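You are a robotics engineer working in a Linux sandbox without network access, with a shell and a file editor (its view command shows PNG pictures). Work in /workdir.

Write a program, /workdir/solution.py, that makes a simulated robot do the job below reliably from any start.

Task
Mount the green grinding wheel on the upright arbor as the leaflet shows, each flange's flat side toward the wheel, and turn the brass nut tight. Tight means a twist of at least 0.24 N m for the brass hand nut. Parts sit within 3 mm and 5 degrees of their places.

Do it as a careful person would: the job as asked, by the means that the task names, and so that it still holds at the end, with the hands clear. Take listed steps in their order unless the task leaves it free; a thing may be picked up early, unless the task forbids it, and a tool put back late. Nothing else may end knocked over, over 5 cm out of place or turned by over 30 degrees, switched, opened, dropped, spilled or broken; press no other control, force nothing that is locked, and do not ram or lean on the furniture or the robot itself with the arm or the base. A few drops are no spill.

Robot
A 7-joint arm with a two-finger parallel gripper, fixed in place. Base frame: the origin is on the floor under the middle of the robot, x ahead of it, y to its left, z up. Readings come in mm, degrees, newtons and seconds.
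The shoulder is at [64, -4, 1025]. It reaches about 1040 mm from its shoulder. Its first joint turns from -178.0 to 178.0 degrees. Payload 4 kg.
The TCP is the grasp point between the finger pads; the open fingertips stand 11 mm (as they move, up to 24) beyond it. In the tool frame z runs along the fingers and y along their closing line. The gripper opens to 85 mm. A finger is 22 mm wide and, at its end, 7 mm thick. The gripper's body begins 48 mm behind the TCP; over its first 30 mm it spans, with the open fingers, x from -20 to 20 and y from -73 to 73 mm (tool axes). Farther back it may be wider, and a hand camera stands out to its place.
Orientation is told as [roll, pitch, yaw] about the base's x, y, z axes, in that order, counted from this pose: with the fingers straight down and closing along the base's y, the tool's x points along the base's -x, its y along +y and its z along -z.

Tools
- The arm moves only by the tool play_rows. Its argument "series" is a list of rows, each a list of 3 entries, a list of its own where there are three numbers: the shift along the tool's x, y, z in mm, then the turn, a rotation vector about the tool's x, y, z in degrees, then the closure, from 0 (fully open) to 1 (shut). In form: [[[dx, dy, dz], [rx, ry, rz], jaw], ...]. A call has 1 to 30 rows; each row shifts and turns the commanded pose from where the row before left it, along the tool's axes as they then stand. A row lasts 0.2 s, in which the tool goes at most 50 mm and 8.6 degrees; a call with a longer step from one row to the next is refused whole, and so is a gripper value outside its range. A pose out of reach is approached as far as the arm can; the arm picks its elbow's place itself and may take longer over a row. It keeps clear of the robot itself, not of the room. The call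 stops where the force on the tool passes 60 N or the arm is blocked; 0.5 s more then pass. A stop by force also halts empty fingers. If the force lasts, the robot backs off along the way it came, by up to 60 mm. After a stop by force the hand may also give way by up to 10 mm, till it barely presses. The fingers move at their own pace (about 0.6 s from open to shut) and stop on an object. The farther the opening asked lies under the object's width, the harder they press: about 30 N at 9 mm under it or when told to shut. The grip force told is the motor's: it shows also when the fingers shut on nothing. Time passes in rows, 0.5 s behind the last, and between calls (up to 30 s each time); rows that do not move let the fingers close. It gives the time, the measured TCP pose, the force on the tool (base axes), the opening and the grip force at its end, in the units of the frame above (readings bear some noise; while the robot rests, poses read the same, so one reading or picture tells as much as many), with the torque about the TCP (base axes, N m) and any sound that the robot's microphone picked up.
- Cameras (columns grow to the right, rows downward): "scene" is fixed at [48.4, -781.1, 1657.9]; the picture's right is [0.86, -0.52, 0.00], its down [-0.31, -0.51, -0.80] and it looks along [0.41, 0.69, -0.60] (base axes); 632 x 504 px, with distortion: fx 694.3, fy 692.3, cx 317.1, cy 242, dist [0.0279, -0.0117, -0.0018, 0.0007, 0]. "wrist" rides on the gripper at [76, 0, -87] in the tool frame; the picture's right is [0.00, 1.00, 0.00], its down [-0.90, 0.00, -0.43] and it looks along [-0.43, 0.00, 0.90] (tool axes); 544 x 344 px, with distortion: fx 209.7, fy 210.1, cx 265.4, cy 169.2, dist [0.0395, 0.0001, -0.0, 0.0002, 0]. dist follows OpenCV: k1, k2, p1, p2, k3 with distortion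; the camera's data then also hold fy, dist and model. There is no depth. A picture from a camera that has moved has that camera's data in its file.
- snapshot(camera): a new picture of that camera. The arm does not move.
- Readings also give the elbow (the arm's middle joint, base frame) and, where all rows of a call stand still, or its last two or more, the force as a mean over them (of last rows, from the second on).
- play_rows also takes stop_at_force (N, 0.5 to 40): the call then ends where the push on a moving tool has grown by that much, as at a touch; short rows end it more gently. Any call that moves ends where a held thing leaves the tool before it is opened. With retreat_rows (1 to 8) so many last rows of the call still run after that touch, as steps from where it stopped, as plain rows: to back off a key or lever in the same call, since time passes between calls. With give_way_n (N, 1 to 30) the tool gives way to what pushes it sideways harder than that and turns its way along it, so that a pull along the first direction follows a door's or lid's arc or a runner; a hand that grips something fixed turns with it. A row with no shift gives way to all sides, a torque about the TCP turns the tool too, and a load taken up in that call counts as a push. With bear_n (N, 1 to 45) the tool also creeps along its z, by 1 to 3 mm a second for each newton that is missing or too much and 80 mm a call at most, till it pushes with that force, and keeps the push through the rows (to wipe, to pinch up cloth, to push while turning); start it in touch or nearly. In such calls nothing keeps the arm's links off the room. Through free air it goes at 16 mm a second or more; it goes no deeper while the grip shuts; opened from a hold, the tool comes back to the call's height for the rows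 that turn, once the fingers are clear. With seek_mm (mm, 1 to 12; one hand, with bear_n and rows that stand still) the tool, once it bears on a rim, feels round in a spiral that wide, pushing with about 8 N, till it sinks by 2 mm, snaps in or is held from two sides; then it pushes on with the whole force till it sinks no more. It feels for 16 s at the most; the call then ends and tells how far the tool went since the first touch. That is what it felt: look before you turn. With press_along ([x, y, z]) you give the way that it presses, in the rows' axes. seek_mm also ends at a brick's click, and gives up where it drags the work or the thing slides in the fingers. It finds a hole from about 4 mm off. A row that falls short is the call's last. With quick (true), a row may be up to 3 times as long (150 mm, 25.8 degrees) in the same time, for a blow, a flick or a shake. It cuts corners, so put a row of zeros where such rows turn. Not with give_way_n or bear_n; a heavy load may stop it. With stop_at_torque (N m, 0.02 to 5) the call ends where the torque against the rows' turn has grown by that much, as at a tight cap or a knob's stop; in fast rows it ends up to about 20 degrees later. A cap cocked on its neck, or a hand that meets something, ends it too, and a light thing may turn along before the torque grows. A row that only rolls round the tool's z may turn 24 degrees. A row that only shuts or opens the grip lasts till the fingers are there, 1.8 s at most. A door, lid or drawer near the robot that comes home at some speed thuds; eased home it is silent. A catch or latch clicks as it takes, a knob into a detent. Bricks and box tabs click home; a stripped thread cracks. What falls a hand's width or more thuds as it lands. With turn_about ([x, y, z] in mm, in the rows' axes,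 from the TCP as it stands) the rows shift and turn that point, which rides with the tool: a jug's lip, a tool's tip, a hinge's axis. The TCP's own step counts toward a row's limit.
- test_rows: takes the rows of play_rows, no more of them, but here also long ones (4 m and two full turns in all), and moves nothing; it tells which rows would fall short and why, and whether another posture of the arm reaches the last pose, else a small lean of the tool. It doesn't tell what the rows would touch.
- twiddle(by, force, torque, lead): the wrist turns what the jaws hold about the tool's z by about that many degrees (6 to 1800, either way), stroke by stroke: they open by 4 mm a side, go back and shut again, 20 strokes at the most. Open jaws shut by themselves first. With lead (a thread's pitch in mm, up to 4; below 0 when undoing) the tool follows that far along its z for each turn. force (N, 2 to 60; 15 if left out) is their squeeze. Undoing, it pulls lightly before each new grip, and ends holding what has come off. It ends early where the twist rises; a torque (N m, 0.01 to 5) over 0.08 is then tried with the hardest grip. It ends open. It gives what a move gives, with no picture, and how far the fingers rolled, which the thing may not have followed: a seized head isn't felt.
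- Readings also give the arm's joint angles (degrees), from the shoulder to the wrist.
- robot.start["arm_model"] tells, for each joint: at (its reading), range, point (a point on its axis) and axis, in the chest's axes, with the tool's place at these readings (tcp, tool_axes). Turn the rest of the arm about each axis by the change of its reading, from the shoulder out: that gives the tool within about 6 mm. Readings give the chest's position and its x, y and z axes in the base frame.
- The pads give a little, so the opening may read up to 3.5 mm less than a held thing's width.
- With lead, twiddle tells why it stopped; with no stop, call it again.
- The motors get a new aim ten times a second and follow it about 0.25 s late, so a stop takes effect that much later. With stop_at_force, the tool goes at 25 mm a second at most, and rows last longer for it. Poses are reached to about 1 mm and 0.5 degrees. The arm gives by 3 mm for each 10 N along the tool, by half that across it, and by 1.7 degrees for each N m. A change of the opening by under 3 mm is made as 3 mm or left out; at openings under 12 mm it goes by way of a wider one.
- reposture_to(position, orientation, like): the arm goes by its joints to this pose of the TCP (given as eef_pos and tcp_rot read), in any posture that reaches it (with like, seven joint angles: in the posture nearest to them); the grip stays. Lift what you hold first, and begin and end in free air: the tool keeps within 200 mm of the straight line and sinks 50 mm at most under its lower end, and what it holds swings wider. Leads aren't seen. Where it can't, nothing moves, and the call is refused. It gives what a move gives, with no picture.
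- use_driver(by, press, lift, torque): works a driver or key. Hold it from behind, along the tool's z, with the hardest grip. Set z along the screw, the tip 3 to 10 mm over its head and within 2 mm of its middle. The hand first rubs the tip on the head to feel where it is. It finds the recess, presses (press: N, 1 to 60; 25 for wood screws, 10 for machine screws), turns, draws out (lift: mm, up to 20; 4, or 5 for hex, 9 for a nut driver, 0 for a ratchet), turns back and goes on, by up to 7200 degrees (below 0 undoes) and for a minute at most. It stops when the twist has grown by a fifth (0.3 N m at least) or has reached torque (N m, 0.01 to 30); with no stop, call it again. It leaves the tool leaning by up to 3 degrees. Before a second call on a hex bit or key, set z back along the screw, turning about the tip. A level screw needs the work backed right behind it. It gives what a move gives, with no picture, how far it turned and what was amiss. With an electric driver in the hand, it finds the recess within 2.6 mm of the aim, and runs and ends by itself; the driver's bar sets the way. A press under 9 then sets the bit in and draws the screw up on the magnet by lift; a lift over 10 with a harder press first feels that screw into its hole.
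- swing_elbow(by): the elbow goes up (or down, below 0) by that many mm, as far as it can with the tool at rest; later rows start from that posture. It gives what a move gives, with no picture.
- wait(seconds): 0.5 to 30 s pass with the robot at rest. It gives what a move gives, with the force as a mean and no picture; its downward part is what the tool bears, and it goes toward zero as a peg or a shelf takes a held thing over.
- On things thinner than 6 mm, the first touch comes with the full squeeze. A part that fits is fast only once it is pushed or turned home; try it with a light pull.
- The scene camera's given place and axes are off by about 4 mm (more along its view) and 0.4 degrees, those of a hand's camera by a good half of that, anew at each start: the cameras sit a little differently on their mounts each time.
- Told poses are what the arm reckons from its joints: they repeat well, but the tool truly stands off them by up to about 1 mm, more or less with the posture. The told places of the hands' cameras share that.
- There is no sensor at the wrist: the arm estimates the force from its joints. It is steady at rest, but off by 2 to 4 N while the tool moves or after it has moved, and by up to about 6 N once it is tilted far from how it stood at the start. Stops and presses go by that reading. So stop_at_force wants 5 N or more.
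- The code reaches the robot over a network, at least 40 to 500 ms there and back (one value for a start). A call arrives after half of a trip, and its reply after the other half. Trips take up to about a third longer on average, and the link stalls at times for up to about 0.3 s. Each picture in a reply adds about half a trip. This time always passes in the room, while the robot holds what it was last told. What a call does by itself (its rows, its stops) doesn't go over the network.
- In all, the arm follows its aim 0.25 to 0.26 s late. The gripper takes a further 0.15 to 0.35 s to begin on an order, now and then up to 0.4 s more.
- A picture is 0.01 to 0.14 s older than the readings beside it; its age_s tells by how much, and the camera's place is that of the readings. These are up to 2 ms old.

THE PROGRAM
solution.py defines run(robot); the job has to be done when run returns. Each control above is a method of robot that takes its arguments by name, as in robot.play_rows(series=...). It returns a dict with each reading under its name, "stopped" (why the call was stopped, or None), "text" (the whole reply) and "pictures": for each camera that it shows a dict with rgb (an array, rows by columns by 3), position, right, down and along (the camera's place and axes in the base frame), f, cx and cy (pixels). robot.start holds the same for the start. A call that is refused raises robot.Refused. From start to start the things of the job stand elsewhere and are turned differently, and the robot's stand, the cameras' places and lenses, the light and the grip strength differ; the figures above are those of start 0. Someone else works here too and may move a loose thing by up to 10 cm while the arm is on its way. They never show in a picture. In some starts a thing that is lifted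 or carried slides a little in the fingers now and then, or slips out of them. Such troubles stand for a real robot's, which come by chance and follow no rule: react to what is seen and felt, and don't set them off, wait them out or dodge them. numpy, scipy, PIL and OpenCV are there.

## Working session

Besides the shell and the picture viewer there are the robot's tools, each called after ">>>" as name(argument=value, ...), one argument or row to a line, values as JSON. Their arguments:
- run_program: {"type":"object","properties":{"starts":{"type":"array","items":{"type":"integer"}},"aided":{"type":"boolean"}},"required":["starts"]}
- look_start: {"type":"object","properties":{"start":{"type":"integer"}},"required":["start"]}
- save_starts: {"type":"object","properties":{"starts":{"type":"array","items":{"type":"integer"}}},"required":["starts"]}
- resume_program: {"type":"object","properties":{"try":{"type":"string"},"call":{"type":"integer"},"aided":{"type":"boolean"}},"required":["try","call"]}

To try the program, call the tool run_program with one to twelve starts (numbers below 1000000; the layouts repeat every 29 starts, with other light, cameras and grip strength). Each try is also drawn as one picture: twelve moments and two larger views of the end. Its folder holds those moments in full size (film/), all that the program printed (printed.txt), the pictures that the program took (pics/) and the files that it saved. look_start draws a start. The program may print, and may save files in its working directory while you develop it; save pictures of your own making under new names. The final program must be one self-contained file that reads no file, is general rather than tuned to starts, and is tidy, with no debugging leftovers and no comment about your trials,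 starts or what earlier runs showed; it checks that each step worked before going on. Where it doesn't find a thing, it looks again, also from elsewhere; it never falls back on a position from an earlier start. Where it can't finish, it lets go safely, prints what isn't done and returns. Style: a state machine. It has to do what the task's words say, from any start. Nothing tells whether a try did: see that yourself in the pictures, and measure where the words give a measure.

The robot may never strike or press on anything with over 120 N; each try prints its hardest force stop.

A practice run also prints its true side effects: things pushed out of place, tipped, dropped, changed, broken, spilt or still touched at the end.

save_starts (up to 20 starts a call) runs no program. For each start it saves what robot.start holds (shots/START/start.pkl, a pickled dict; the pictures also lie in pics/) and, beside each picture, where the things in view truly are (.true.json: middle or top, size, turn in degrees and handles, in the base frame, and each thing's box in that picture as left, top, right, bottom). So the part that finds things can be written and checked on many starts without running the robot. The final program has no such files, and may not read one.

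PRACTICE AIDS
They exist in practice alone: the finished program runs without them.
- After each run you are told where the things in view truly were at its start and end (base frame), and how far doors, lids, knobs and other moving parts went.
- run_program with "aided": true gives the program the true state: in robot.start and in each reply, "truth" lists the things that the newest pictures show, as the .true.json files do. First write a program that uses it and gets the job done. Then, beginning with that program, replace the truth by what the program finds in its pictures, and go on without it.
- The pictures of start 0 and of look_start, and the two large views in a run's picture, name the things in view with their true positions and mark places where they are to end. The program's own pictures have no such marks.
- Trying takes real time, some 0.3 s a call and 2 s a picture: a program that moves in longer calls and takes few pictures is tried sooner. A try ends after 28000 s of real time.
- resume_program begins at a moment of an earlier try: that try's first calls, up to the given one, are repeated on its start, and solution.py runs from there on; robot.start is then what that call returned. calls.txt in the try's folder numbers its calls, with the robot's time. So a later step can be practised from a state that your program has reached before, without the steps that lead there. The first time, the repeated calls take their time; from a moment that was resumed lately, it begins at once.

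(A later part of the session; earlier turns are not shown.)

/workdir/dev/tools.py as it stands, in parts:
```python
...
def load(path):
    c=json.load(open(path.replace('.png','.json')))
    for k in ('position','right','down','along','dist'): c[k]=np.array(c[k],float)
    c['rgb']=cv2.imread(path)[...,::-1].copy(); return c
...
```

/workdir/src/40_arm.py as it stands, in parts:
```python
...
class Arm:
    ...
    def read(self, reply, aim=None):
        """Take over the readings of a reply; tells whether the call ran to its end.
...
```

```bash
cd /workdir; cat src/60_job.py; cat dev/tail.py
```

```text
# ---------------------------------------------------------------- the job

BENCH_HEIGHT = 740.0       # first guess; the height is measured at the arbor
MOUNT_YAW = 90.0
SETBACKS_A_STEP = 8


class Stuck(Exception):
    """The job cannot be finished."""


class Job:
    """The state machine: each state is a method that returns the next state."""

    def __init__(self, robot):
        self.robot = robot
        self.arm = Arm(robot)
        self.bench = None
        self.guess = None          # rough place of the arbor
        self.part = None           # the part that is being fetched
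        self.held = None           # its foot and axis in the tool's axes while it is held
        self.axis_foot = None      # the arbor's foot as seen from the present posture
        self.pinch = None          # headings and side for the wheel
        self.shunned = []          # turns of the hand that failed in this step
        self.setbacks = 0

    def run(self):
        state = self.find_arbor
        try:
            while state:
                note('STATE', state.__name__); _STATE['s'] = state.__name__  #D
                state = state()
        except (Stuck, self.robot.Refused) as reason:
            self.give_up(reason)

    def setback(self, reason, state):
        note('SETBACK', reason)  #D
        self.setbacks += 1
        if self.setbacks > SETBACKS_A_STEP:
            raise Stuck(reason)
        return state

    @property
    def due(self):
        return LEAFLET_ORDER[len(self.bench.stack)]

    # ------------------------------------------------------------ getting one's bearings

    def stand_up(self, heading, yaw):
        """Rise clear of everything and take the usual posture."""
        arm = self.arm
        height = BENCH_HEIGHT + 350
        arm.rise(height, 45)
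        if not any(arm.reposture(at(SHOULDER_JOINT + out * level(heading), height), upright(yaw + heading))
                   for out in (440, 380, 500)):
            raise Stuck("the arm cannot take its working posture")

    def overview(self, middle, height=300):
        views = []
        for offset, yaw in (((-90, 210), 270), ((-10, 190), 180), ((-120, 30), 180), ((-10, -130), 180),
                            ((-90, -170), 90)):
            self.arm.glide(middle + at(offset, height), yaw)
            views.append(self.arm.look())
        return views

    def find_arbor(self):
        area = np.array([650, 100, BENCH_HEIGHT]), (320, 500)
        self.stand_up((10, 10, 35, -20)[self.setbacks % 4], 270)
        if self.setbacks == 0:
            view = View(self.robot.snapshot(camera="scene")["pictures"]["scene"])
        else:
            view = self.arm.look()
        self.guess = spot_arbor(view, *area)
        if self.guess is None:
            return self.setback("the arbor is not in sight", self.find_arbor)
        return self.measure_arbor

    def measure_arbor(self):
        arm = self.arm
        high = self.overview(self.guess)
        places = [place for view in high if (place := spot_arbor(view, self.guess, (110, 110))) is not None]
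        if len(places) < 2 or apart(places[0], places[-1]) > 25:
            return self.setback("the arbor is not where it seemed", self.find_arbor)
        guess = (places[0] + places[-1]) / 2
        parallel, leaning = [], []
        for offset in ((0, 0, 260), (-40, 45, 155), (30, -20, 155), (0, 0, 150)):
            arm.glide(guess + offset, MOUNT_YAW)
            parallel.append(arm.look())
        for lean in (20, -20):
            arm.glide(guess + UP * SHOULDER - upright(270, lean)[:, 2] * 120, 270, lean)
            leaning.append(arm.look())
        arm.glide(guess + UP * 170, 270)
        mount, arbor, heading, share = calibrate(high + parallel + leaning, parallel, guess)
        _STATE['cal'] = (mount.copy(), arbor.copy(), heading)  #D
        if share < 0.6:
            return self.setback("the arbor cannot be measured", self.find_arbor)
        arm.mount, self.setbacks = mount, 0
        grey = bench_grey(*high[2].plan(arbor - [60, 0, 0], (150, 300), 3.0)[1:])
        self.bench = Bench(arbor, heading, grey)
        self.bench.take_stock(high)
        return self.choose

    def survey(self):
        """Look over the whole bench again, each time from a little elsewhere."""
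        arm, bench = self.arm, self.bench
        arm.rise(bench.cruise)
        arm.set_opening(85)
        self.bench.take_stock(self.overview(bench.arbor + 40 * level(137 * self.setbacks) * (self.setbacks > 1)))
        return self.choose

    def choose(self):
        parts = [part for part in self.bench.loose if part.kind is self.due]
        if not parts:
            return self.setback(f"the {self.due.name} is not to be seen", self.survey)
        self.part = parts[0]
        return self.pinch_wheel if self.due is WHEEL else self.grasp

    # ------------------------------------------------------------ parts that are taken from above

    def find_again(self, views, rise=0.5):
        """Refine the place of the chosen part; tells whether it still lies there."""
        bench, part = self.bench, self.part
        seen = max((fit_part(views, part.kind, part.foot, bench.posts(part), rise, reaches)
                    for reaches in ((3, 2, 1.5), (8, 5, 3, 2, 1.5))), key=lambda seen: seen.quality)
        note('again', seen, seen.foot - part.foot)  #D
        if seen.quality < 0.42 or not shows_colour(views[-1], seen, bench.grey, bench.posts(part)):
            return False
        part.foot = seen.foot
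        return True

    def grasp(self):
        arm, bench, part, kind = self.arm, self.bench, self.part, self.due
        choice = bench.best_grasp(part, self.shunned)
        note('choice', choice)  #D
        arm.rise(bench.cruise)
        arm.set_opening(kind.opening)
        if choice is None:
            return self.setback(f"the hand has no way to the {kind.name}", self.survey)
        if not arm.glide(at(grasp_pose(part, *choice)[0], bench.cruise), *choice):
            self.shunned.append(choice[0])
            return self.setback(f"the hand does not get over the {kind.name}", self.survey)
        views = [arm.look()]
        if not (self.find_again(views) and bench.unchanged(views[0], part.foot)):
            return self.setback("things have been moved", self.survey)
        free = arm.follow([grasp_pose(part, *choice, kind.height + 12)], stop_at_force=10)
        if free and bench.is_hidden(part, arm.point(CAMERA)) < 0.5:
            views.append(arm.look())
            if not (self.find_again(views[1:]) and self.find_again(views)):
                self.shunned.append(choice[0])
                return self.setback(f"the {kind.name} has been moved", self.survey)
        free = free and arm.follow([grasp_pose(part, *choice, lift) for lift in (kind.height + 6, 0)],
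                                   stop_at_force=10)
        held = (part.foot - arm.place) @ arm.axes * [1, 0, 1], UP @ arm.axes
        if not (free and (self.close_on_paper() if kind is BLOTTER else self.close_on(kind))):
            self.shunned.append(choice[0])
            arm.grip(kind.opening)
            return self.setback(f"the {kind.name} could not be gripped", self.survey)
        _STATE.setdefault('picks', []).append((kind.name, part.foot, self.robot.n))  #D
        self.held = held
        bench.loose.remove(part)
        return self.carry

    def close_on(self, kind):
        self.arm.grip(2 * kind.radius - 10)
        return abs(self.arm.width - 2 * kind.radius + 1) < 3.5

    def close_on_paper(self):
        """Paper must not buckle, so the opening is narrowed by half millimetres until the pads
        just bear; the fingers make such a small change only by way of a wider opening. One pad
        alone bears against the rest's pin, too, so the grip is tried by lifting off the pin."""
        arm, earlier = self.arm, 0.0
        for width in 2 * BLOTTER.radius - np.arange(0.7, 4.0, 0.5):
            arm.grip(width)
            if arm.grip_force > 1.2 or arm.grip_force + earlier > 1.7:
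                arm.shift(UP * 6)
                if arm.grip_force > 0.7:
                    return True
                arm.set_opening(width + 4)
                arm.shift(-UP * 6)
            earlier = arm.grip_force
            arm.grip(width + 4)
        return False

    def in_hand(self):
        return Part(self.due, self.arm.point(self.held[0]), self.arm.axes @ self.held[1])

    def see_held(self, view):
        """Measure where the part sits in the fingers; tells whether it is still there."""
        arm, bench = self.arm, self.bench
        if arm.width < {BLOTTER: 0, WHEEL: 15}.get(self.due, 2 * self.due.radius - 6):
            return False
        _STATE.setdefault('hovers', []).append((self.due.name, self.in_hand().foot, self.in_hand().axis, self.robot.n, arm.mount.copy()))  #D
        part = fit_held(view, self.in_hand(), arm.axes, bench.spindle()[1:2])
        if part.quality > 0.4 and shows_colour(view, part, bench.grey):
            self.held = (part.foot - arm.place) @ arm.axes, part.axis @ arm.axes
            return True
        return self.due is not BLOTTER

    def carry(self):
        arm, bench = self.arm, self.bench
        lean = math.degrees(math.atan2(self.held[1][0], -self.held[1][2]))
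        over = at(bench.arbor, bench.cruise)
        yaw = min(MOUNT_YAW + np.array([0, 20, 40, -20, 60, -40, 80]),
                  key=lambda yaw: apart(over, within_reach(over, upright(yaw, lean))))
        if not (arm.rise(bench.cruise, 20) and arm.glide(over, yaw, lean, 30)):
            return self.setback(f"the {self.due.name} has slipped", self.after_slip)
        return self.align

    def after_slip(self):
        arm = self.arm
        if arm.grip_force > 0.7 and self.see_held(arm.look()):
            return self.carry
        self.held = None
        return self.inspect

    def align(self):
        """Bring the part level over the arbor's tip, measuring both in one picture."""
        arm, bench = self.arm, self.bench
        axes = arm.aim
        for _ in range(3):
            hover = bench.arbor + UP * (ARBOR_TIP + 14) - axes @ self.held[0]
            arm.follow([(hover, axes)], 20, 4)
            view = arm.look()
            if not self.see_held(view):
                return self.setback(f"the {self.due.name} has slipped", self.after_slip)
            part = self.in_hand()
            if part.tilt() < 3:
                break
            axes = turn(np.degrees(np.cross(part.axis, UP))) @ arm.axes
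        posts = [thing.solid(2) for thing in bench.stack + [part]]
        self.axis_foot = fit_arbor([view], bench.arbor, bench.heading, posts, not bench.stack)
        if not arm.steer(self.held[0], at(self.axis_foot, bench.height + ARBOR_TIP + 2)):
            return self.setback(f"the {self.due.name} has slipped", self.after_slip)
        return self.insert

    def over_seat(self):
        """How far the held part is above the place where it should come to rest."""
        gap = self.in_hand().foot[2] - self.bench.seat() - (THREAD_TRAVEL if self.due is NUT else 0)
        note('gap', gap, self.in_hand().foot[:2] - self.axis_foot[:2])  #D
        return gap

    def insert(self):
        arm, bench, kind = self.arm, self.bench, self.due
        if kind is BLOTTER:
            ends = arm.point([0, 0, tip_reach(arm.width)])[2] - 11 * abs(arm.axes[2, 0])
            arm.shift(-UP * (min(ends, self.in_hand().foot[2]) - bench.seat() - 0.5), 10, stop_at_force=8)
            return self.release
        arm.shift(-UP * (self.over_seat() + 4), 10, stop_at_force=6)
        if self.over_seat() > 2.5 and arm.grip_force > 5:
            arm.seek(-UP)
        if arm.grip_force < 5:
            return self.setback(f"the {kind.name} has slipped", self.after_slip)
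        under_tip = bench.height + ARBOR_TIP - self.in_hand().foot[2]
        if self.over_seat() > 2.5 and under_tip < 15:
            arm.shift(UP * (under_tip + 14), 10)
            return self.setback(f"the {kind.name} does not go on", self.align)
        return self.screw if kind is NUT else self.release

    def release(self):
        if not self.bench.stack:
            self.centre_camera()
        self.arm.grip(self.due.opening)
        self.held = None
        return self.inspect

    def centre_camera(self):
        """A held part lies midway between the pads, which shows the camera's sideways error."""
        self.arm.mount[0] -= self.held[0][1]
        self.bench.arbor -= self.held[0][1] * self.arm.axes[:, 1]

    def inspect(self):
        """See whether the part that is due sits on the arbor."""
        arm, bench, kind = self.arm, self.bench, self.due
        arm.rise(bench.cruise)
        arm.set_opening(85)
        for yaw in (MOUNT_YAW, MOUNT_YAW + 50):
            arm.glide(at(bench.arbor, bench.cruise), yaw)
            if bench.is_seated(arm.look(), kind):
                bench.stack.append(Part(kind, at(bench.arbor, bench.seat()), UP))
                self.setbacks, self.shunned = 0, []
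                return self.finish if kind is NUT else self.choose
        return self.setback(f"the {kind.name} is not on the arbor", self.survey)

    # ------------------------------------------------------------ the wheel, which is taken from the side

    def pinch_wheel(self):
        arm, bench, wheel = self.arm, self.bench, self.part
        arm.set_opening(WHEEL_OPENING)
        arm.rise(bench.height + 330, 45)
        for self.pinch in itertools.islice(plan_pinch(bench, wheel, self.shunned), 0, 60, 6):
            first, last, side = self.pinch
            poses = pinch_poses(wheel.foot, first, side)
            place, axes = poses[0]
            if arm.reposture(place + UP * 260, axes) and arm.reaches(
                    poses + carry_path(bench, wheel.foot, *self.pinch) + [seat_pose(bench, last, side)]):
                break
        else:
            raise Stuck("there is no room to take the wheel from the side")
        for height in (70, 0):
            place = pinch_poses(wheel.foot, first, side)[0][0]
            if not arm.follow([(place + UP * height, axes)], stop_at_force=10):
                self.shunned.append(first)
                return self.setback("something is in the way beside the wheel", self.leave_wheel)
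            if not self.find_again([arm.look()], 1.5):
                return self.setback("the wheel has been moved", self.leave_wheel)
        beside, round_rim, tipped = pinch_poses(wheel.foot, first, side)
        if arm.follow([beside, round_rim], 10, stop_at_force=10) and arm.follow([tipped], 3, 2):
            arm.grip(0)
        if abs(arm.width - WHEEL.height + 1) > 3.5:
            self.shunned.append(first)
            arm.grip(WHEEL_OPENING)
            arm.follow([round_rim, beside], 5, 2)
            return self.setback("the wheel could not be gripped", self.leave_wheel)
        place, axes = carry_pose(np.zeros(3), first, side)
        self.held = -place @ axes, UP @ axes
        bench.loose.remove(wheel)
        return self.carry_wheel

    def carry_wheel(self):
        """Carry the wheel over the arbor; pictures from two places give the arbor's distance."""
        arm, bench = self.arm, self.bench
        path = carry_path(bench, self.part.foot, *self.pinch)
        views = []
        for poses in ([(arm.place + UP * 50, arm.aim)] + path[:-1], path[-1:]):
            if not arm.follow(poses, 15, 4):
                return self.setback("the wheel has slipped", self.leave_wheel)
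            views.append(arm.look())
        self.see_held(views[-1])
        posts = [thing.solid(1) for thing in bench.stack]
        self.axis_foot = fit_arbor(views, bench.arbor, bench.heading, posts, False)
        return self.lower_wheel

    def lower_wheel(self):
        arm, bench = self.arm, self.bench
        bush_top = bench.seat() + BUSH.height
        arm.shift(at(self.axis_foot, self.in_hand().foot[2]) - self.in_hand().foot)
        arm.shift(UP * (bush_top + 12 - self.in_hand().foot[2]), stop_at_force=10)
        if not self.see_held(arm.look()):
            return self.setback("the wheel has slipped", self.leave_wheel)
        arm.steer(self.held[0], at(self.axis_foot, bush_top + 2))
        arm.shift(-UP * (self.over_seat() + 4), 5, stop_at_force=6)
        if self.over_seat() > 2.5:
            arm.seek(-UP)
        if self.over_seat() > 2.5:
            arm.shift(UP * (bush_top + 12 - self.in_hand().foot[2]), 5)
            return self.setback("the wheel does not go over the bush", self.lower_wheel)
        return self.leave_wheel

    def leave_wheel(self):
        arm = self.arm
        arm.grip(WHEEL_OPENING - 4)
        self.held = None
        arm.shift(-28 * level(math.degrees(math.atan2(arm.axes[1, 2], arm.axes[0, 2]))), 10)
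        self.stand_up(bearing(self.bench.arbor), MOUNT_YAW)
        return self.inspect

    # ------------------------------------------------------------ the nut

    def screw(self):
        arm = self.arm
        rolled, needed = 0.0, 360 * THREAD_TRAVEL / THREAD_PITCH
        nut = self.in_hand()
        if abs(arm.lean()) > 1.5 or apart(nut.foot, arm.place) > 1.5:
            arm.grip(NUT.opening)
            arm.follow([grasp_pose(nut, arm.yaw(), 0)], 5, 4)
        self.held = None
        while rolled < needed + 300:
            by = float(np.clip(needed + 320 - rolled, 90, 720))
            if not arm.read(self.robot.twiddle(by=by, force=20, torque=0.3, lead=THREAD_PITCH)):
                break
            rolled += max(arm.reply["fingers rolled"], 90)
        return self.tighten

    def tighten(self):
        """Hard strokes until the nut has withstood well over the twist that is asked for."""
        arm = self.arm
        felt = 0
        for stroke in range(10):
            arm.grip(NUT.opening)
            arm.glide(arm.place, MOUNT_YAW + 70 + 10 * stroke)
            arm.grip(0)
            limit = 0.32 if stroke % 2 else 0.55
            felt += not arm.follow([(arm.place, arm.aim @ turn([0, 0, 48]))], swing=8, stop_at_torque=limit)
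            if felt >= 2 and stroke >= 4:
                break
        note('felt', felt, stroke)  #D
        if not felt:
            raise Stuck("the nut does not get tight")
        return self.release

    # ------------------------------------------------------------ the end

    def finish(self):
        self.arm.glide(self.bench.arbor + [-150, 0, 300], MOUNT_YAW)
        print("The wheel is mounted and the nut is tight.")

    def give_up(self, reason):
        mounted = len(self.bench.stack) if self.bench else 0
        print(f"Stopped: {reason}. Not mounted: {', '.join(kind.name for kind in LEAFLET_ORDER[mounted:])}.")


def run(robot):
    Job(robot).run()


import pickle as _pickle
_T = open('trace.txt', 'w'); _LOG = []; _STATE = {'t': 0.0}
def _fmt(a):
    if isinstance(a, (float, np.floating)): return f'{a:.2f}'
    if isinstance(a, np.ndarray): return '[' + ' '.join(f'{x:.2f}' for x in a.ravel()) + ']'
    if isinstance(a, Part): return f'<{a.kind.name} {_fmt(a.foot)} q{a.quality:.2f}>'
    if isinstance(a, (tuple, list)): return '(' + ' '.join(map(_fmt, a)) + ')'
    return str(a)
def note(*a):
    _T.write('# ' + ' '.join(map(_fmt, a)) + '\n'); _T.flush()
class _Rec:
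    def __init__(s, r):
        s._r = r; s.start = r.start; s.Refused = r.Refused; s.n = 0; s.pose = r.start; s.seen = {}
    def __getattr__(s, name):
        def call(**kw):
            try: rep = getattr(s._r, name)(**kw)
            except s.Refused as e:
                s.n += 1; _T.write(f'{s.n} {name} REFUSED {e}\n'); raise
            s.n += 1
            o = {k: v for k, v in kw.items() if k not in ('series', 'like', 'position', 'orientation')}
            if name == 'snapshot':
                _LOG.append(dict(rep, tag=s.n, pose=s.pose, state=_STATE.get('s')))
                _T.write(f'{s.n} snap {kw["camera"]}\n')
                for t in rep.get('truth', []):
                    if any(k in t['name'] for k in ('wheel', 'blotter', 'bush', 'hand nut', 'prop')):
                        old = s.seen.setdefault(t['name'], [])
                        if all(np.linalg.norm(np.subtract(t['centre'], c)) > 1.5 for c in old):
                            old.append(t['centre']); _T.write(f"    truth {t['name']} {t['centre']} tilt {t.get('tilt')}\n")
            elif 'eef_pos' in rep:
                s.pose = {k: v for k, v in rep.items() if k not in ('pictures', 'truth', 'text')}
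                extra = {k: v for k, v in s.pose.items() if k not in _BASE and v is not None}
                _T.write(f"{s.n} {name} {len(kw.get('series', []))} {o or ''} t{rep['time_s']} p{rep['eef_pos']} r{rep['tcp_rot']} F{rep['force']} w{rep['grip_width']} g{rep['grip_force']} J{[round(j) for j in rep['joint angles']]} {extra or ''}\n")
            else:
                _T.write(f"{s.n} {name} {rep.get('text')}\n")
            _T.flush()
            return rep
        return call
_BASE = ('time_s', 'eef_pos', 'tcp_rot', 'force', 'ft_torque', 'grip_width', 'grip_force', 'joint angles', 'elbow', "joints allow a turn about the tool's z of", 'chest position', 'chest axes')
_run = run
def run(robot):
    try: _run(_Rec(robot))
    except Exception as e:
        import traceback; _T.write(traceback.format_exc()); _T.flush(); print('CRASH', repr(e)[:80])
    finally: _pickle.dump(dict(log=_LOG, keep=_STATE), open('log.pkl', 'wb'))
```

```bash
cd /workdir; cat ev.sh seg.sh sum.sh dev/sub.py; ls runs | tail -15; ls runs/019_start34; grep -n "STATE\|SETBACK" runs/019_start34/trace.txt | tail -40
```

```text
#!/bin/bash
# ev.sh RUN : setbacks, one line per start
cd /workdir
for d in $(ls -d runs/$1_start* | sort -t t -k3 -n); do
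  echo "${d#runs/}: $(tail -1 $d/printed.txt | sed 's/The wheel is mounted and the nut is tight./OK/' | cut -c1-90) f$(grep -h '^# felt' $d/trace.txt | cut -c8- | tr ' \n' '/ ') s$(grep -c seek_mm $d/trace.txt) $(awk '/^[0-9]/{n=$1} /^# STATE/{s=$3} /^# SETBACK/{$1="";$2="";sub(/^ +(the )?/,"");printf "[%s %s]",n,$0}' $d/trace.txt | cut -c1-${W:-200})"
done
#!/bin/bash
# seg.sh RUN fromcall tocall
awk -v a=$2 -v b=$3 '/^[0-9]/{n=$1} n>=a && n<=b' runs/$1/trace.txt | sed -e 's/play_rows/P/; s/stop_at_force/SF/; s/, / /g; s/ J\[[^]]*\]//; s/{.mean force[^}]*}//' | cut -c1-${W:-160}
#!/bin/bash
# sum.sh RUNIDX : one line per start + setbacks
cd /workdir
for d in $(ls -d runs/$1_start* | sort -t t -k3 -n); do
  echo "== ${d#runs/}: $(tail -1 $d/printed.txt | cut -c1-130) | $(grep -h '^# felt' $d/trace.txt | cut -c3-) seeks $(grep -c seek_mm $d/trace.txt)"
  awk '/^[0-9]/{n=$1} /^# STATE/{s=$3} /^# SETBACK/{$1="";$2="";printf "   [%s %s]%s\n",n,s,$0}' $d/trace.txt | head -${N:-6}
done
def sub(path, *pairs):
    path='/workdir/src/'+path
    s=open(path).read()
    for a,b in pairs:
        assert s.count(a)==1,(path,a[:60],s.count(a))
        s=s.replace(a,b)
    open(path,'w').write(s)
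def between(path, a, b, new):
    path='/workdir/src/'+path
    s=open(path).read(); assert s.count(a)==1,(a,s.count(a)); i=s.index(a); j=s.index(b,i) if b else len(s)
    open(path,'w').write(s[:i]+new+s[j:])
018_start26
018_start28
018_start9
019_start11
019_start15
019_start16
019_start24
019_start27
019_start29
019_start30
019_start31
019_start32
019_start33
019_start34
019_start37
calls.txt
film
film.png
log.pkl
pics
printed.txt
solution.py
trace.txt
85:# STATE carry
88:# STATE align
99:# STATE insert
104:# STATE release
106:# STATE inspect
113:# STATE choose
114:# STATE grasp
130:# STATE carry
133:# STATE align
144:# STATE insert
146:# STATE release
148:# STATE inspect
155:# STATE choose
156:# STATE grasp
171:# STATE carry
174:# STATE align
185:# STATE insert
190:# STATE release
192:# STATE inspect
199:# STATE choose
200:# STATE pinch_wheel
216:# STATE carry_wheel
226:# STATE lower_wheel
243:# SETBACK the wheel does not go over the bush
244:# STATE lower_wheel
261:# SETBACK the wheel does not go over the bush
262:# STATE lower_wheel
279:# SETBACK the wheel does not go over the bush
280:# STATE lower_wheel
297:# SETBACK the wheel does not go over the bush
298:# STATE lower_wheel
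315:# SETBACK the wheel does not go over the bush
316:# STATE lower_wheel
333:# SETBACK the wheel does not go over the bush
334:# STATE lower_wheel
350:# SETBACK the wheel does not go over the bush
351:# STATE lower_wheel
367:# SETBACK the wheel does not go over the bush
368:# STATE lower_wheel
385:# SETBACK the wheel does not go over the bush
```

```bash
cd /workdir; W=420 ./ev.sh 019
```

```text
019_start11: OK f5/4  s0 [29 lower flange has been moved]
019_start15: OK f3/4  s0 [29 lower flange has been moved][47 lower flange has slipped][52 lower flange is not on the arbor]
019_start16: OK f2/4  s0 
019_start24: OK f2/5  s1 [71 things have been moved][84 things have been moved][97 things have been moved][202 nut has been moved]
019_start27: OK f4/4  s2 
019_start29: OK f3/4  s1 [75 bush has slipped][79 bush is not on the arbor][185 nut has slipped][190 nut is not on the arbor]
019_start30: OK f5/4  s1 
019_start31: OK f4/4  s2 [32 lower flange has slipped][37 lower flange is not on the arbor]
019_start32: OK f5/4  s1 [145 upper flange has slipped][149 upper flange is not on the arbor][159 upper flange is not to be seen]
019_start33: OK f5/4  s0 [138 upper flange has slipped][143 upper flange is not on the arbor]
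019_start34: Stopped: the wheel does not go over the bush. Not mounted: wheel, blotter, upper flange, n f s9 [30 lower flange has been moved][123 wheel does not go over the bush][133 wheel does not go over the bush][143 wheel does not go over the bush][153 wheel does not go over the bush][163 wheel does not go over the bush][173 wheel does not go over the bush][183 wheel does not go over the bush][193 wheel does not go over the bush][203 wheel does not go over the bush]
019_start37: OK f2/5  s0 [141 upper flange has slipped][146 upper flange is not on the arbor][182 nut has slipped][187 nut is not on the arbor]
```

```bash
cd /workdir; W=200 ./seg.sh 019_start34 98 124; for d in runs/01[689]_start*; do echo "$d $(awk '/STATE lower_wheel/{f=1} /STATE leave_wheel/{f=0} f&&/^# (gap|arbor)/{printf "%s ", $0} /STATE carry_wheel/{g=1} g&&/^# arbor/{printf "%s ",$0; g=0}' $d/trace.txt | cut -c1-150)"; done
```

```text
98 P 1  t197.4 p[685.5 81.9 905.7] r[-0.2 0.1 90.1] F[0.3 0.2 0.8] w85.3 g0.2 
99 snap wrist
    truth reducing bush [685.0 80.0 813.0] tilt 0
# seated <bush [685.48 80.97 802.14] q0.70> [0.29 -0.27 -0.83]
# tint bush [-0.57 0.63]
# STATE choose
# STATE pinch_wheel
100 P 4  t199.6 p[678.4 82.0 1067.6] r[-0.1 0.1 90.1] F[1.8 0.0 0.3] w36.4 g0.0 
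# plan 0.80 -40 -40 -1
101 reposture_to 0  t211.0 p[634.8 -8.6 1044.7] r[-67.9 0.2 49.9] F[-0.2 2.0 1.0] w36.4 g0.0 
102 test_rows every row is in reach
103 P 5 {'SF': 10} t219.2 p[634.0 -8.6 854.3] r[-67.9 0.2 49.9] F[-0.5 0.9 0.4] w36.4 g0.1 
104 snap wrist
# again <wheel [694.29 -60.56 768.46] q0.68> [1.39 -2.90 -0.61]
# tint wheel [-0.16 -0.13]
105 P 2 {'SF': 10} t222.7 p[635.8 -11.8 783.5] r[-68.0 0.2 49.9] F[-1.9 1.3 0.7] w36.4 g0.0 
106 snap wrist
# again <wheel [695.39 -60.42 769.53] q0.66> [1.10 0.15 1.07]
# tint wheel [-0.16 -0.12]
107 P 4 {'SF': 10} t224.6 p[656.9 -27.5 785.1] r[-67.9 0.2 49.9] F[-0.3 1.4 0.7] w36.4 g0.0 
108 P 5  t226.1 p[655.9 -27.3 799.8] r[-76.0 0.0 50.0] F[-2.0 1.2 -1.1] w36.8 g0.5 
109 P 2  t227.5 p[656.6 -27.9 799.4] r[-75.9 0.1 50.0] F[-1.4 1.2 0.3] w20.0 g32.9 
# STATE carry_wheel
110 P 20  t232.0 p[618.6 91.3 885.4] r[-90.2 0.0 49.9] F[-1.6 1.5 -3.8] w20.0 g32.8 
111 snap wrist
    truth green grinding wheel [660.0 54.0 886.0] tilt 0
112 P 3  t233.2 p[641.3 118.2 886.0] r[-90.1 0.1 49.9] F[-1.9 0.9 -2.4] w20.0 g32.4 
113 snap wrist
    truth green grinding wheel [683.0 81.0 886.0] tilt 0
# held wheel ([1.08 -1.34 0.74 -0.27 -0.32] 0.76) ([1.05 -1.34 0.76 -0.54 -0.32] 0.80)
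# tint wheel [-0.14 -0.20]
# arbor [0.98 0.21 0.32] 0.36
# STATE lower_wheel
114 P 1  t234.4 p[641.5 119.9 886.1] r[-90.1 0.1 49.9] F[-1.3 1.0 -2.9] w20.0 g32.7 
115 P 2 {'SF': 10} t236.7 p[642.3 119.4 841.8] r[-90.2 0.1 49.9] F[-1.9 -0.1 -1.8] w20.0 g32.7 
116 snap wrist
    truth green grinding wheel [684.0 82.0 842.0] tilt 0
# held wheel ([-0.24 0.13 -0.07 0.16 -0.36] 0.79) ([-0.23 0.12 -0.06 0.18 -0.36] 0.79)
# tint wheel [-0.14 -0.19]
117 P 1  t237.8 p[641.4 119.2 838.2] r[-90.2 0.1 49.9] F[-1.6 0.8 -2.1] w20.0 g32.1 
118 P 1  t238.5 p[641.4 118.7 836.6] r[-90.2 0.1 49.9] F[-1.3 0.8 -2.0] w20.0 g32.6 
119 P 1  t239.2 p[642.2 119.7 834.3] r[-90.2 0.0 49.9] F[-1.7 0.3 -2.4] w20.0 g32.4 
120 P 1  t240.0 p[640.9 119.0 832.6] r[-90.2 0.1 49.9] F[-1.8 -0.6 -2.5] w20.0 g32.9 
# gap 21.04 [-0.48 -0.26]
121 P 6 {'SF': 6} t241.7 p[642.3 117.8 814.6] r[-90.0 0.1 50.0] F[1.7 -0.5 -3.4] w20.0 g32.5 {'stopped': "stopped in row 6: the force on the tool changed by as much as was asked; the commanded pose no
# gap 2.84 [0.97 -1.37]
122 P 3 {'bear_n': 8 'seek_mm': 4 'press_along': [-0.001745328365898302 0.9999984769132877 5.551115123125783e-17]} t259.0 p[642.4 115.9 812.2] r[-92.1 0.1 54.5] F[-3.7 -0.5 6.9] w20.0 g33.2 
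# gap 2.57 [4.14 0.13]
123 P 6  t260.7 p[643.6 116.4 836.2] r[-91.2 0.1 54.9] F[-1.3 0.5 -1.9] w20.0 g33.0 
# SETBACK the wheel does not go over the bush
# STATE lower_wheel
124 P 1  t261.5 p[637.9 115.9 836.2] r[-91.2 0.2 54.9] F[-0.6 0.6 -2.8] w20.0 g32.5 
runs/016_start10 # arbor [1.48 -0.09 -0.43] 0.72 # gap 20.78 [-0.11 0.98] # gap 0.28 [0.17 -0.23] # gap 0.28 [0.17 -0.23] 
runs/016_start11 # arbor [-0.61 0.02 0.23] 0.30 # gap 20.61 [0.12 -0.21] # gap 20.72 [0.21 -0.23] # gap 1.42 [0.07 -3.03] 
runs/016_start12 # arbor [1.15 -0.05 -0.54] 0.77 # gap 20.27 [-0.07 0.15] # gap -0.82 [0.25 -0.13] # gap -0.82 [0.25 -0.13] 
runs/016_start13 # arbor [-1.91 0.27 2.08] 0.76 # gap 21.21 [-0.07 0.13] # gap 19.57 [0.08 -0.44] # gap 1.15 [5.43 -0.56] 
runs/016_start14 # arbor [-1.93 0.72 2.25] 0.55 # gap 20.95 [0.80 -0.03] # gap 20.64 [1.08 0.47] # gap 2.03 [3.64 -0.76] 
runs/016_start15 # arbor [0.05 0.59 0.59] 0.72 # gap 21.22 [-0.30 -0.65] # gap 0.11 [0.65 0.19] # gap 0.11 [0.65 0.19] 
runs/016_start16 # arbor [0.34 -0.38 -0.98] 0.76 # gap 20.59 [0.23 -0.87] # gap 16.69 [0.82 0.57] # gap -0.50 [2.70 -1.71] 
runs/016_start17 # arbor [-0.25 -1.09 1.24] 0.76 # gap 21.74 [0.10 0.11] # gap 0.85 [0.98 0.08] # gap 0.85 [0.98 0.08] 
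runs/016_start18 # arbor [0.38 1.46 -2.22] 0.74 # gap 20.58 [-0.13 0.14] # gap 14.88 [0.11 -0.89] # gap -1.96 [-3.47 5.52] 
runs/016_start19 # arbor [1.18 -0.34 0.03] 0.72 # gap 21.71 [0.24 0.57] # gap -0.48 [0.68 0.11] # gap -0.48 [0.68 0.11] 
runs/016_start20 
runs/016_start9 
runs/018_start11 # arbor [0.40 0.54 -0.73] 0.74 # gap 20.55 [-0.49 -0.28] # gap -0.26 [0.20 0.04] # gap -0.26 [0.20 0.04] 
runs/018_start12 # arbor [0.77 0.16 -0.80] 0.76 # gap 21.26 [-0.05 -0.10] # gap 18.01 [0.56 -0.26] # gap -0.30 [2.67 0.63] 
runs/018_start16 # arbor [1.84 0.46 -2.28] 0.66 # gap 21.43 [0.01 0.63] # gap -2.27 [0.22 0.54] # gap -2.27 [0.22 0.54] 
runs/018_start18 # arbor [0.50 -1.85 2.00] 0.52 # gap 21.11 [0.08 -0.04] # gap 15.60 [0.93 1.19] # gap 0.99 [2.29 0.53] 
runs/018_start20 # arbor [0.92 -1.70 0.10] 0.71 # gap 21.66 [-0.23 -0.38] # gap 0.06 [1.25 1.05] # gap 0.06 [1.25 1.05] 
runs/018_start21 # arbor [-1.59 0.94 1.89] 0.67 # gap 20.84 [-0.58 0.19] # gap 1.04 [0.90 -0.24] # gap 1.04 [0.90 -0.24] 
runs/018_start22 # arbor [0.82 0.28 -0.81] 0.86 # gap 20.70 [0.21 0.37] # gap -1.00 [0.45 0.54] # gap -1.00 [0.45 0.54] 
runs/018_start23 # arbor [1.01 0.49 -1.81] 0.82 # gap 20.05 [0.41 -0.42] # gap 13.86 [1.62 -0.16] # gap -2.03 [1.80 -1.81] 
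runs/018_start25 # arbor [1.33 -0.57 -1.31] 0.76 # gap 19.78 [-0.28 -0.36] # gap -1.72 [0.06 0.45] # gap -1.72 [0.06 0.45] 
runs/018_start26 # arbor [-0.99 -0.06 0.56] 0.84 # gap 20.83 [0.49 -0.11] # gap 0.61 [0.23 0.23] # gap 0.61 [0.23 0.23] 
runs/018_start28 # arbor [1.02 -0.01 -1.32] 0.82 # gap 20.87 [0.12 -0.30] # gap -1.13 [0.55 0.02] # gap -1.13 [0.55 0.02] 
runs/018_start9 # arbor [1.64 0.67 -1.86] 0.85 # gap 21.33 [0.05 0.20] # gap 15.75 [0.74 0.89] # gap -2.76 [2.86 0.35] 
runs/019_start11 # arbor [0.66 0.38 -1.60] 0.84 # gap 21.20 [-0.53 0.33] # gap -1.10 [0.24 0.04] # gap -1.10 [0.24 0.04] 
runs/019_start15 # arbor [0.99 0.11 1.43] 0.75 # gap 20.66 [0.10 -0.15] # gap 1.56 [0.46 -0.02] # gap 1.56 [0.46 -0.02] 
runs/019_start16 # arbor [0.63 0.02 -1.64] 0.75 # gap 21.30 [0.31 -1.22] # gap -1.38 [1.62 -0.72] # gap -1.38 [1.62 -0.72] 
runs/019_start24 # arbor [-0.44 0.35 1.24] 0.77 # gap 20.66 [0.87 -0.15] # gap 18.50 [0.52 -0.20] # gap 0.89 [4.91 2.82] 
runs/019_start27 # arbor [-1.25 0.77 1.20] 0.67 # gap 20.60 [0.05 -0.12] # gap 19.75 [0.17 0.06] # gap 0.60 [6.85 -2.92] 
runs/019_start29 # arbor [0.63 -0.57 -1.02] 0.85 # gap 20.82 [-0.11 0.21] # gap 18.15 [0.70 -0.22] # gap 0.62 [3.33 -0.51] 
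runs/019_start30 # arbor [-0.64 1.23 -0.31] 0.65 # gap 21.09 [0.12 0.35] # gap 17.39 [-0.21 0.24] # gap 0.55 [-2.06 -0.23] 
runs/019_start31 # arbor [-0.53 -0.16 0.49] 0.84 # gap 20.67 [0.67 0.37] # gap -0.13 [0.58 -0.23] # gap -0.13 [0.58 -0.23] 
runs/019_start32 # arbor [-0.04 -0.66 -1.31] 0.72 # gap 20.73 [-0.00 -0.17] # gap -1.06 [1.77 -0.05] # gap -1.06 [1.77 -0.05] 
runs/019_start33 # arbor [2.27 1.65 -1.61] 0.59 # gap 20.72 [-0.08 -0.64] # gap -1.18 [0.14 -1.38] # gap -1.18 [0.14 -1.38] 
runs/019_start34 # arbor [0.98 0.21 0.32] 0.36 # gap 21.04 [-0.48 -0.26] # gap 2.84 [0.97 -1.37] # gap 2.57 [4.14 0.13] # gap 21.34 [0.00 -0.69] # gap 20.45 [0.13 -0.1
runs/019_start37 # arbor [-0.20 -1.04 -1.53] 0.87 # gap 20.78 [-0.11 1.24] # gap -2.33 [-0.59 0.43] # gap -2.33 [-0.59 0.43] 
```

```bash
cd /workdir; for d in runs/01[689]_start*; do awk -v d=${d#runs/} '/STATE lower_wheel/{f=1} /STATE leave_wheel|SETBACK/{if(f)exit} f&&/^[0-9]+ play_rows/{ if ($0 ~ /seek_mm/) {print d; print "   " prev; l=$0; sub(/\{[^}]*\}/,"",l); sub(/ J\[.*/,"",l); print "   " l}; prev=$0; sub(/\{[^}]*\}/,"",prev); sub(/ J\[.*/,"",prev)}' $d/trace.txt; done | sed 's/play_rows//; s/, / /g'; grep -h seek_mm runs/019_start27/trace.txt | cut -c300-900
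```

```text
016_start11
   120  5  t205.6 p[689.5 169.3 832.7] r[90.5 -0.2 -130.1] F[2.5 -1.4 -1.6] w20.0 g37.7
   121  3  t210.6 p[690.5 167.7 814.0] r[89.9 0.3 -131.8] F[2.1 -2.1 -2.7] w20.0 g37.6
016_start13
   111  6  t197.3 p[581.5 93.8 831.3] r[90.8 -0.3 -55.0] F[3.2 -2.5 0.4] w20.0 g25.8
   112  3  t206.0 p[587.4 92.9 813.0] r[90.7 0.3 -54.2] F[3.1 -1.8 1.1] w20.0 g25.6
016_start14
   152  5  t306.9 p[633.2 103.8 832.9] r[-90.3 -0.2 65.0] F[0.3 0.3 -1.3] w20.0 g36.8
   153  3  t312.5 p[636.0 103.3 813.7] r[-90.9 0.3 64.3] F[2.4 0.1 -0.7] w20.0 g36.8
016_start16
   110  5  t242.6 p[645.3 221.7 831.3] r[-90.1 -0.3 44.8] F[-1.6 2.4 -4.9] w19.9 g25.4
   111  3  t262.0 p[648.0 220.4 813.3] r[-90.9 0.0 43.6] F[-7.3 -3.7 3.2] w19.9 g25.7
016_start18
   140  5  t266.8 p[638.9 200.1 830.9] r[-90.4 0.2 124.8] F[-3.1 -2.0 -3.7] w20.1 g20.8
   141  3  t285.3 p[636.8 204.0 813.0] r[-91.5 0.3 127.8] F[-2.6 -7.2 3.5] w20.1 g21.1
018_start12
   114  6  t200.0 p[678.4 107.8 831.6] r[90.7 0.1 -70.2] F[2.2 0.1 -0.3] w20.0 g35.6
   115  3  t203.7 p[680.5 108.8 813.5] r[90.5 0.1 -70.3] F[0.8 0.2 0.8] w20.0 g35.7
018_start18
   114  6  t212.2 p[639.0 197.6 829.2] r[-90.5 0.0 125.3] F[-1.5 3.3 -5.2] w20.1 g20.4
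   115  3  t230.6 p[639.3 197.9 812.4] r[-92.7 0.0 123.9] F[-4.2 2.5 6.1] w20.1 g20.9
018_start23
   133  5  t243.4 p[642.2 67.3 830.3] r[-90.4 -0.2 50.1] F[4.0 -5.7 -2.8] w20.0 g41.4
   134  3  t261.6 p[641.1 64.4 813.1] r[-91.7 0.1 51.9] F[1.4 -4.4 5.6] w20.0 g41.6
018_start9
   149  6  t286.7 p[590.8 268.8 830.9] r[-90.6 -0.5 50.1] F[-1.7 8.1 2.6] w20.1 g34.8
   150  3  t290.1 p[592.8 268.1 812.4] r[-90.6 0.1 50.4] F[-2.0 6.8 3.5] w20.1 g34.3
019_start24
   150  5  t353.4 p[533.9 42.9 831.9] r[90.3 0.1 -55.0] F[-1.0 -1.1 -3.7] w20.1 g24.4
   151  3  t365.2 p[540.0 43.2 812.1] r[92.3 0.3 -52.1] F[-1.6 0.8 -0.5] w20.1 g24.4
019_start27
   111  5  t232.3 p[585.5 220.3 832.0] r[-90.4 0.0 49.9] F[-1.2 -0.6 -0.8] w20.1 g40.4
   112  3  t247.0 p[593.2 218.6 812.3] r[-90.9 0.0 48.4] F[-1.4 -0.4 2.3] w20.1 g40.5
019_start29
   130  5  t293.3 p[694.0 73.9 832.6] r[-90.5 -0.2 45.2] F[0.4 1.3 -4.7] w20.0 g24.7
   131  3  t297.3 p[695.9 73.6 811.0] r[-94.3 -0.2 45.7] F[0.3 0.0 -0.5] w20.0 g24.7
019_start30
   107  6  t204.8 p[538.6 47.6 830.5] r[-90.1 -0.1 124.9] F[-0.6 -1.0 -2.5] w19.9 g29.8
   108  3  t223.3 p[539.1 43.6 811.9] r[-91.9 0.4 129.3] F[9.3 2.6 4.3] w19.9 g30.1
019_start34
   121  6  t241.7 p[642.3 117.8 814.6] r[-90.0 0.1 50.0] F[1.7 -0.5 -3.4] w20.0 g32.5
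   122  3  t259.0 p[642.4 115.9 812.2] r[-92.1 0.1 54.5] F[-3.7 -0.5 6.9] w20.0 g33.2
held from two sides; the commanded pose is now the measured one', 'mean force': [-0.65, -2.01, 7.47], 'the tool went since the first touch': [-0.6, -0.7, 0.0], 'stopped in row 3': 'it sank and bears again, or is held from two sides; the commanded pose is now the measured one'}
sides; the commanded pose is now the measured one', 'mean force': [-0.37, -0.98, 5.34], 'the tool went since the first touch': [7.6, -1.8, -18.7], 'stopped in row 3': 'it sank and bears again, or is held from two sides; the commanded pose is now the measured one'}
```

```bash
cd /workdir/dev; cat > t_wbias.py <<'E'
import sys,glob,re,pickle,numpy as np
def nums(s): return np.array([float(x) for x in re.findall(r'-?\d+\.?\d*',s)])
R=[]
for d in sorted(sum([glob.glob(f'/workdir/runs/{r}_start*') for r in sys.argv[1:]],[])):
    L=open(d+'/trace.txt').read().split('\n')
    if '# STATE lower_wheel' not in L: continue
    i=L.index('# STATE lower_wheel'); log=pickle.load(open(d+'/log.pkl','rb'))
    snaps={e['tag']:e for e in log['log']}
    p0=None;gaps=[]
    for l in L[i:]:
        if re.match(r'\d+ snap',l) and p0 is None:
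            e=snaps[int(l.split()[0])]; p0=np.array(e['pose']['eef_pos']); T={t['name']:t for t in e.get('truth',[])}; rot=e['pose']['tcp_rot']
        if re.match(r'\d+ play',l): p=nums(re.search(r' p\[[^]]*\]',l).group(0))
        if l.startswith('# gap'):
            gaps.append((nums(l),p))
        if 'leave_wheel' in l or 'SETBACK' in l: break
    if 'green grinding wheel' not in T: print(d,'no truth'); continue
    w=np.array(T['green grinding wheel']['centre'],float)
    a=[t for e in log['log'] for t in e.get('truth',[]) if 'arbor' in t['name']][0]['centre']
    side=1 if rot[0]>0 else -1; h=np.radians(rot[2]+90*side)
    A=np.array([[np.cos(h),np.sin(h)],[-np.sin(h),np.cos(h)]])
    g,p1=gaps[0]
    true=(w+p1-p0)[:2]-np.array(a)[:2]
    zerr=(w+p1-p0)[2]-814-g[0]
    R.append([*(A@(true-g[1:3])),zerr])
    print(d[14:].ljust(12),side,'%4.0f'%np.degrees(h),'true',np.round(A@true,1),'err',np.round(R[-1],1),'stop %.1f'%(gaps[1][0][0]+zerr))
print(np.mean(R,0),np.std(R,0))
E
python3 t_wbias.py 016 018 019
```

```text
016_start10  -1  -45 true [-113.2 -232.3] err [-112.4 -232.9   -0.4] stop -0.1
016_start11  1  -40 true [-236.2 -125.1] err [-236.4 -125.    -2.1] stop 18.6
016_start12  1   20 true [-236.2  134.5] err [-236.2  134.3    1. ] stop 0.2
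016_start13  1   35 true [-156.1  176. ] err [-156.1  175.8   -2.3] stop 17.3
016_start14  -1  -25 true [-169.3 -161.7] err [-170.1 -162.    -1.7] stop 18.9
016_start15  -1   40 true [-248.8  105. ] err [-248.1  105.3    0.3] stop 0.4
016_start16  -1  -45 true [-109.1 -138.5] err [-109.9 -138.     0.8] stop 17.5
016_start17  -1  -35 true [-219.5  -35. ] err [-219.5  -35.2   -0.4] stop 0.4
016_start18  -1   35 true [-178.9  140. ] err [-178.9  139.9    2.4] stop 17.3
016_start19  1   35 true [-173.8  171.1] err [-174.3  170.7   -0.2] stop -0.7
018_start11  -1   25 true [-215.5  158. ] err [-2.149e+02  1.581e+02  2.000e-01] stop -0.1
018_start12  1   20 true [-240.   133.3] err [-240.   133.4    0.3] stop 18.3
018_start16  -1  -30 true [-140.2 -103.2] err [-139.9 -103.8    2.4] stop 0.1
018_start18  -1   35 true [-183.1  137.1] err [-183.2  137.2    0.9] stop 16.5
018_start20  -1   -5 true [-270.2   21.7] err [-270.    22.1    0.7] stop 0.8
018_start21  -1  -15 true [-214.4 -126.9] err [-213.8 -127.    -0.9] stop 0.1
018_start22  -1  -35 true [-137.9 -115.3] err [-137.8 -115.7    1. ] stop -0.0
018_start23  -1  -40 true [-242.4 -122.9] err [-243.  -122.9    2.1] stop 16.0
018_start25  -1   25 true [-228.   142.7] err [-227.6  143.     1.5] stop -0.2
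018_start26  -1   40 true [-147.5  180.5] err [-147.8  180.9   -0.3] stop 0.3
018_start28  -1   35 true [-163.4  205.2] err [-163.4  205.5    1.4] stop 0.3
018_start9   -1  -40 true [-142.3 -224.8] err [-142.2 -225.     3.2] stop 18.9
019_start11  -1   25 true [-215.4  158.6] err [-215.   158.     1.3] stop 0.2
019_start15  -1   40 true [-249.1  105.5] err [-249.1  105.7   -0.3] stop 1.3
019_start16  -1  -45 true [-108.9 -137.7] err [-109.9 -137.1    1.7] stop 0.3
019_start24  1   35 true [-255.   51.] err [-255.6   51.6   -0.3] stop 18.2
019_start27  -1  -40 true [-174.5  -77.9] err [-174.7  -77.9   -0.7] stop 19.0
019_start29  -1  -45 true [-141.3 -239.3] err [-1.410e+02 -2.394e+02  1.000e-01] stop 18.2
019_start30  -1   35 true [-179.2   76.3] err [-179.5   76.1   -1. ] stop 16.4
019_start31  -1  -35 true [-226.9  -91.8] err [-227.2  -92.5   -0.3] stop -0.4
019_start32  -1  -40 true [-220.7 -113.6] err [-220.8 -113.4    1.2] stop 0.1
019_start33  -1  -45 true [-178.8 -180. ] err [-179.2 -179.5    1.1] stop -0.1
019_start34  -1  -40 true [-242.1 -133.8] err [-241.9 -133.3   -2.2] stop 0.6
019_start37  -1   25 true [-217.3   70.2] err [-217.7   69.     2.4] stop 0.1
[-193.44426785   -5.70173806    0.37823529] [ 45.48687673 142.50616326   1.36993231]
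```

```bash
cd /workdir/dev; sed -i "s/a=\[t for e in log\['log'\] for t in e.get('truth',\[\]) if 'arbor' in t\['name'\]\]\[0\]\['centre'\]/a=[t for e in log['log'] for t in e.get('truth',[]) if 'reducing' in t['name']][-1]['centre']/" t_wbias.py; python3 t_wbias.py 016 018 019 | sed 's/  */ /g'
```

```text
016_start10 -1 -45 true [-1.8 1.3] err [-1.1 0.7 -0.4] stop -0.1
016_start11 1 -40 true [-2.2 2.1] err [-2.4 2.2 -2.1] stop 18.6
016_start12 1 20 true [0. 0.1] err [ 0. -0.1 1. ] stop 0.2
016_start13 1 35 true [-4.7 3.6] err [-4.7 3.4 -2.3] stop 17.3
016_start14 -1 -25 true [-3.9 -0.7] err [-4.6 -1. -1.7] stop 18.9
016_start15 -1 40 true [-0.8 -0.6] err [-0.1 -0.3 0.3] stop 0.4
016_start16 -1 -45 true [-1.8 -2.5] err [-2.6 -2.1 0.8] stop 17.5
016_start17 -1 -35 true [-0.3 -1.2] err [-0.3 -1.3 -0.4] stop 0.4
016_start18 -1 35 true [1.1 1.3] err [1.1 1.1 2.4] stop 17.3
016_start19 1 35 true [-0.9 1. ] err [-1.4 0.7 -0.2] stop -0.7
018_start11 -1 25 true [-1.6 -0.7] err [-1.1 -0.6 0.2] stop -0.1
018_start12 1 20 true [-3.1 0.2] err [-3. 0.2 0.3] stop 18.3
018_start16 -1 -30 true [-0.9 -0.4] err [-0.6 -1. 2.4] stop 0.1
018_start18 -1 35 true [-3.2 -1.6] err [-3.2 -1.5 0.9] stop 16.5
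018_start20 -1 -5 true [-2.2 -1. ] err [-2. -0.6 0.7] stop 0.8
018_start21 -1 -15 true [-2.1 -0.3] err [-1.5 -0.3 -0.9] stop 0.1
018_start22 -1 -35 true [-0.8 -0.6] err [-0.8 -1. 1. ] stop -0.0
018_start23 -1 -40 true [-1.7 -1.9] err [-2.2 -1.9 2.1] stop 16.0
018_start25 -1 25 true [-0.4 -0.9] err [-0. -0.7 1.5] stop -0.2
018_start26 -1 40 true [ 0.1 -1.3] err [-0.2 -0.9 -0.3] stop 0.3
018_start28 -1 35 true [ 0.2 -0.3] err [0.3 0.1 1.4] stop 0.3
018_start9 -1 -40 true [-2.7 -1.7] err [-2.6 -1.9 3.2] stop 18.9
019_start11 -1 25 true [-1.2 0.2] err [-0.9 -0.3 1.3] stop 0.2
019_start15 -1 40 true [-1.3 -0.6] err [-1.3 -0.4 -0.3] stop 1.3
019_start16 -1 -45 true [-1.1 -2.1] err [-2.2 -1.5 1.7] stop 0.3
019_start24 1 35 true [-5.6 0.9] err [-6.2 1.5 -0.3] stop 18.2
019_start27 -1 -40 true [-6.8 -2.5] err [-6.9 -2.4 -0.7] stop 19.0
019_start29 -1 -45 true [-2.3 -2. ] err [-2. -2. 0.1] stop 18.2
019_start30 -1 35 true [ 1.3 -0.4] err [ 1. -0.6 -1. ] stop 16.4
019_start31 -1 -35 true [ 0.6 -0.2] err [ 0.3 -0.9 -0.3] stop -0.4
019_start32 -1 -40 true [-1.8 -2.5] err [-2. -2.3 1.2] stop 0.1
019_start33 -1 -45 true [-0.6 1. ] err [-1. 1.5 1.1] stop -0.1
019_start34 -1 -40 true [-2.9 -0.3] err [-2.7 0.2 -2.2] stop 0.6
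019_start37 -1 25 true [0.7 0.6] err [ 0.3 -0.6 2.4] stop 0.1
[-1.67064684 -0.43165886 0.37823529] [1.85630256 1.29309273 1.36993231]
```

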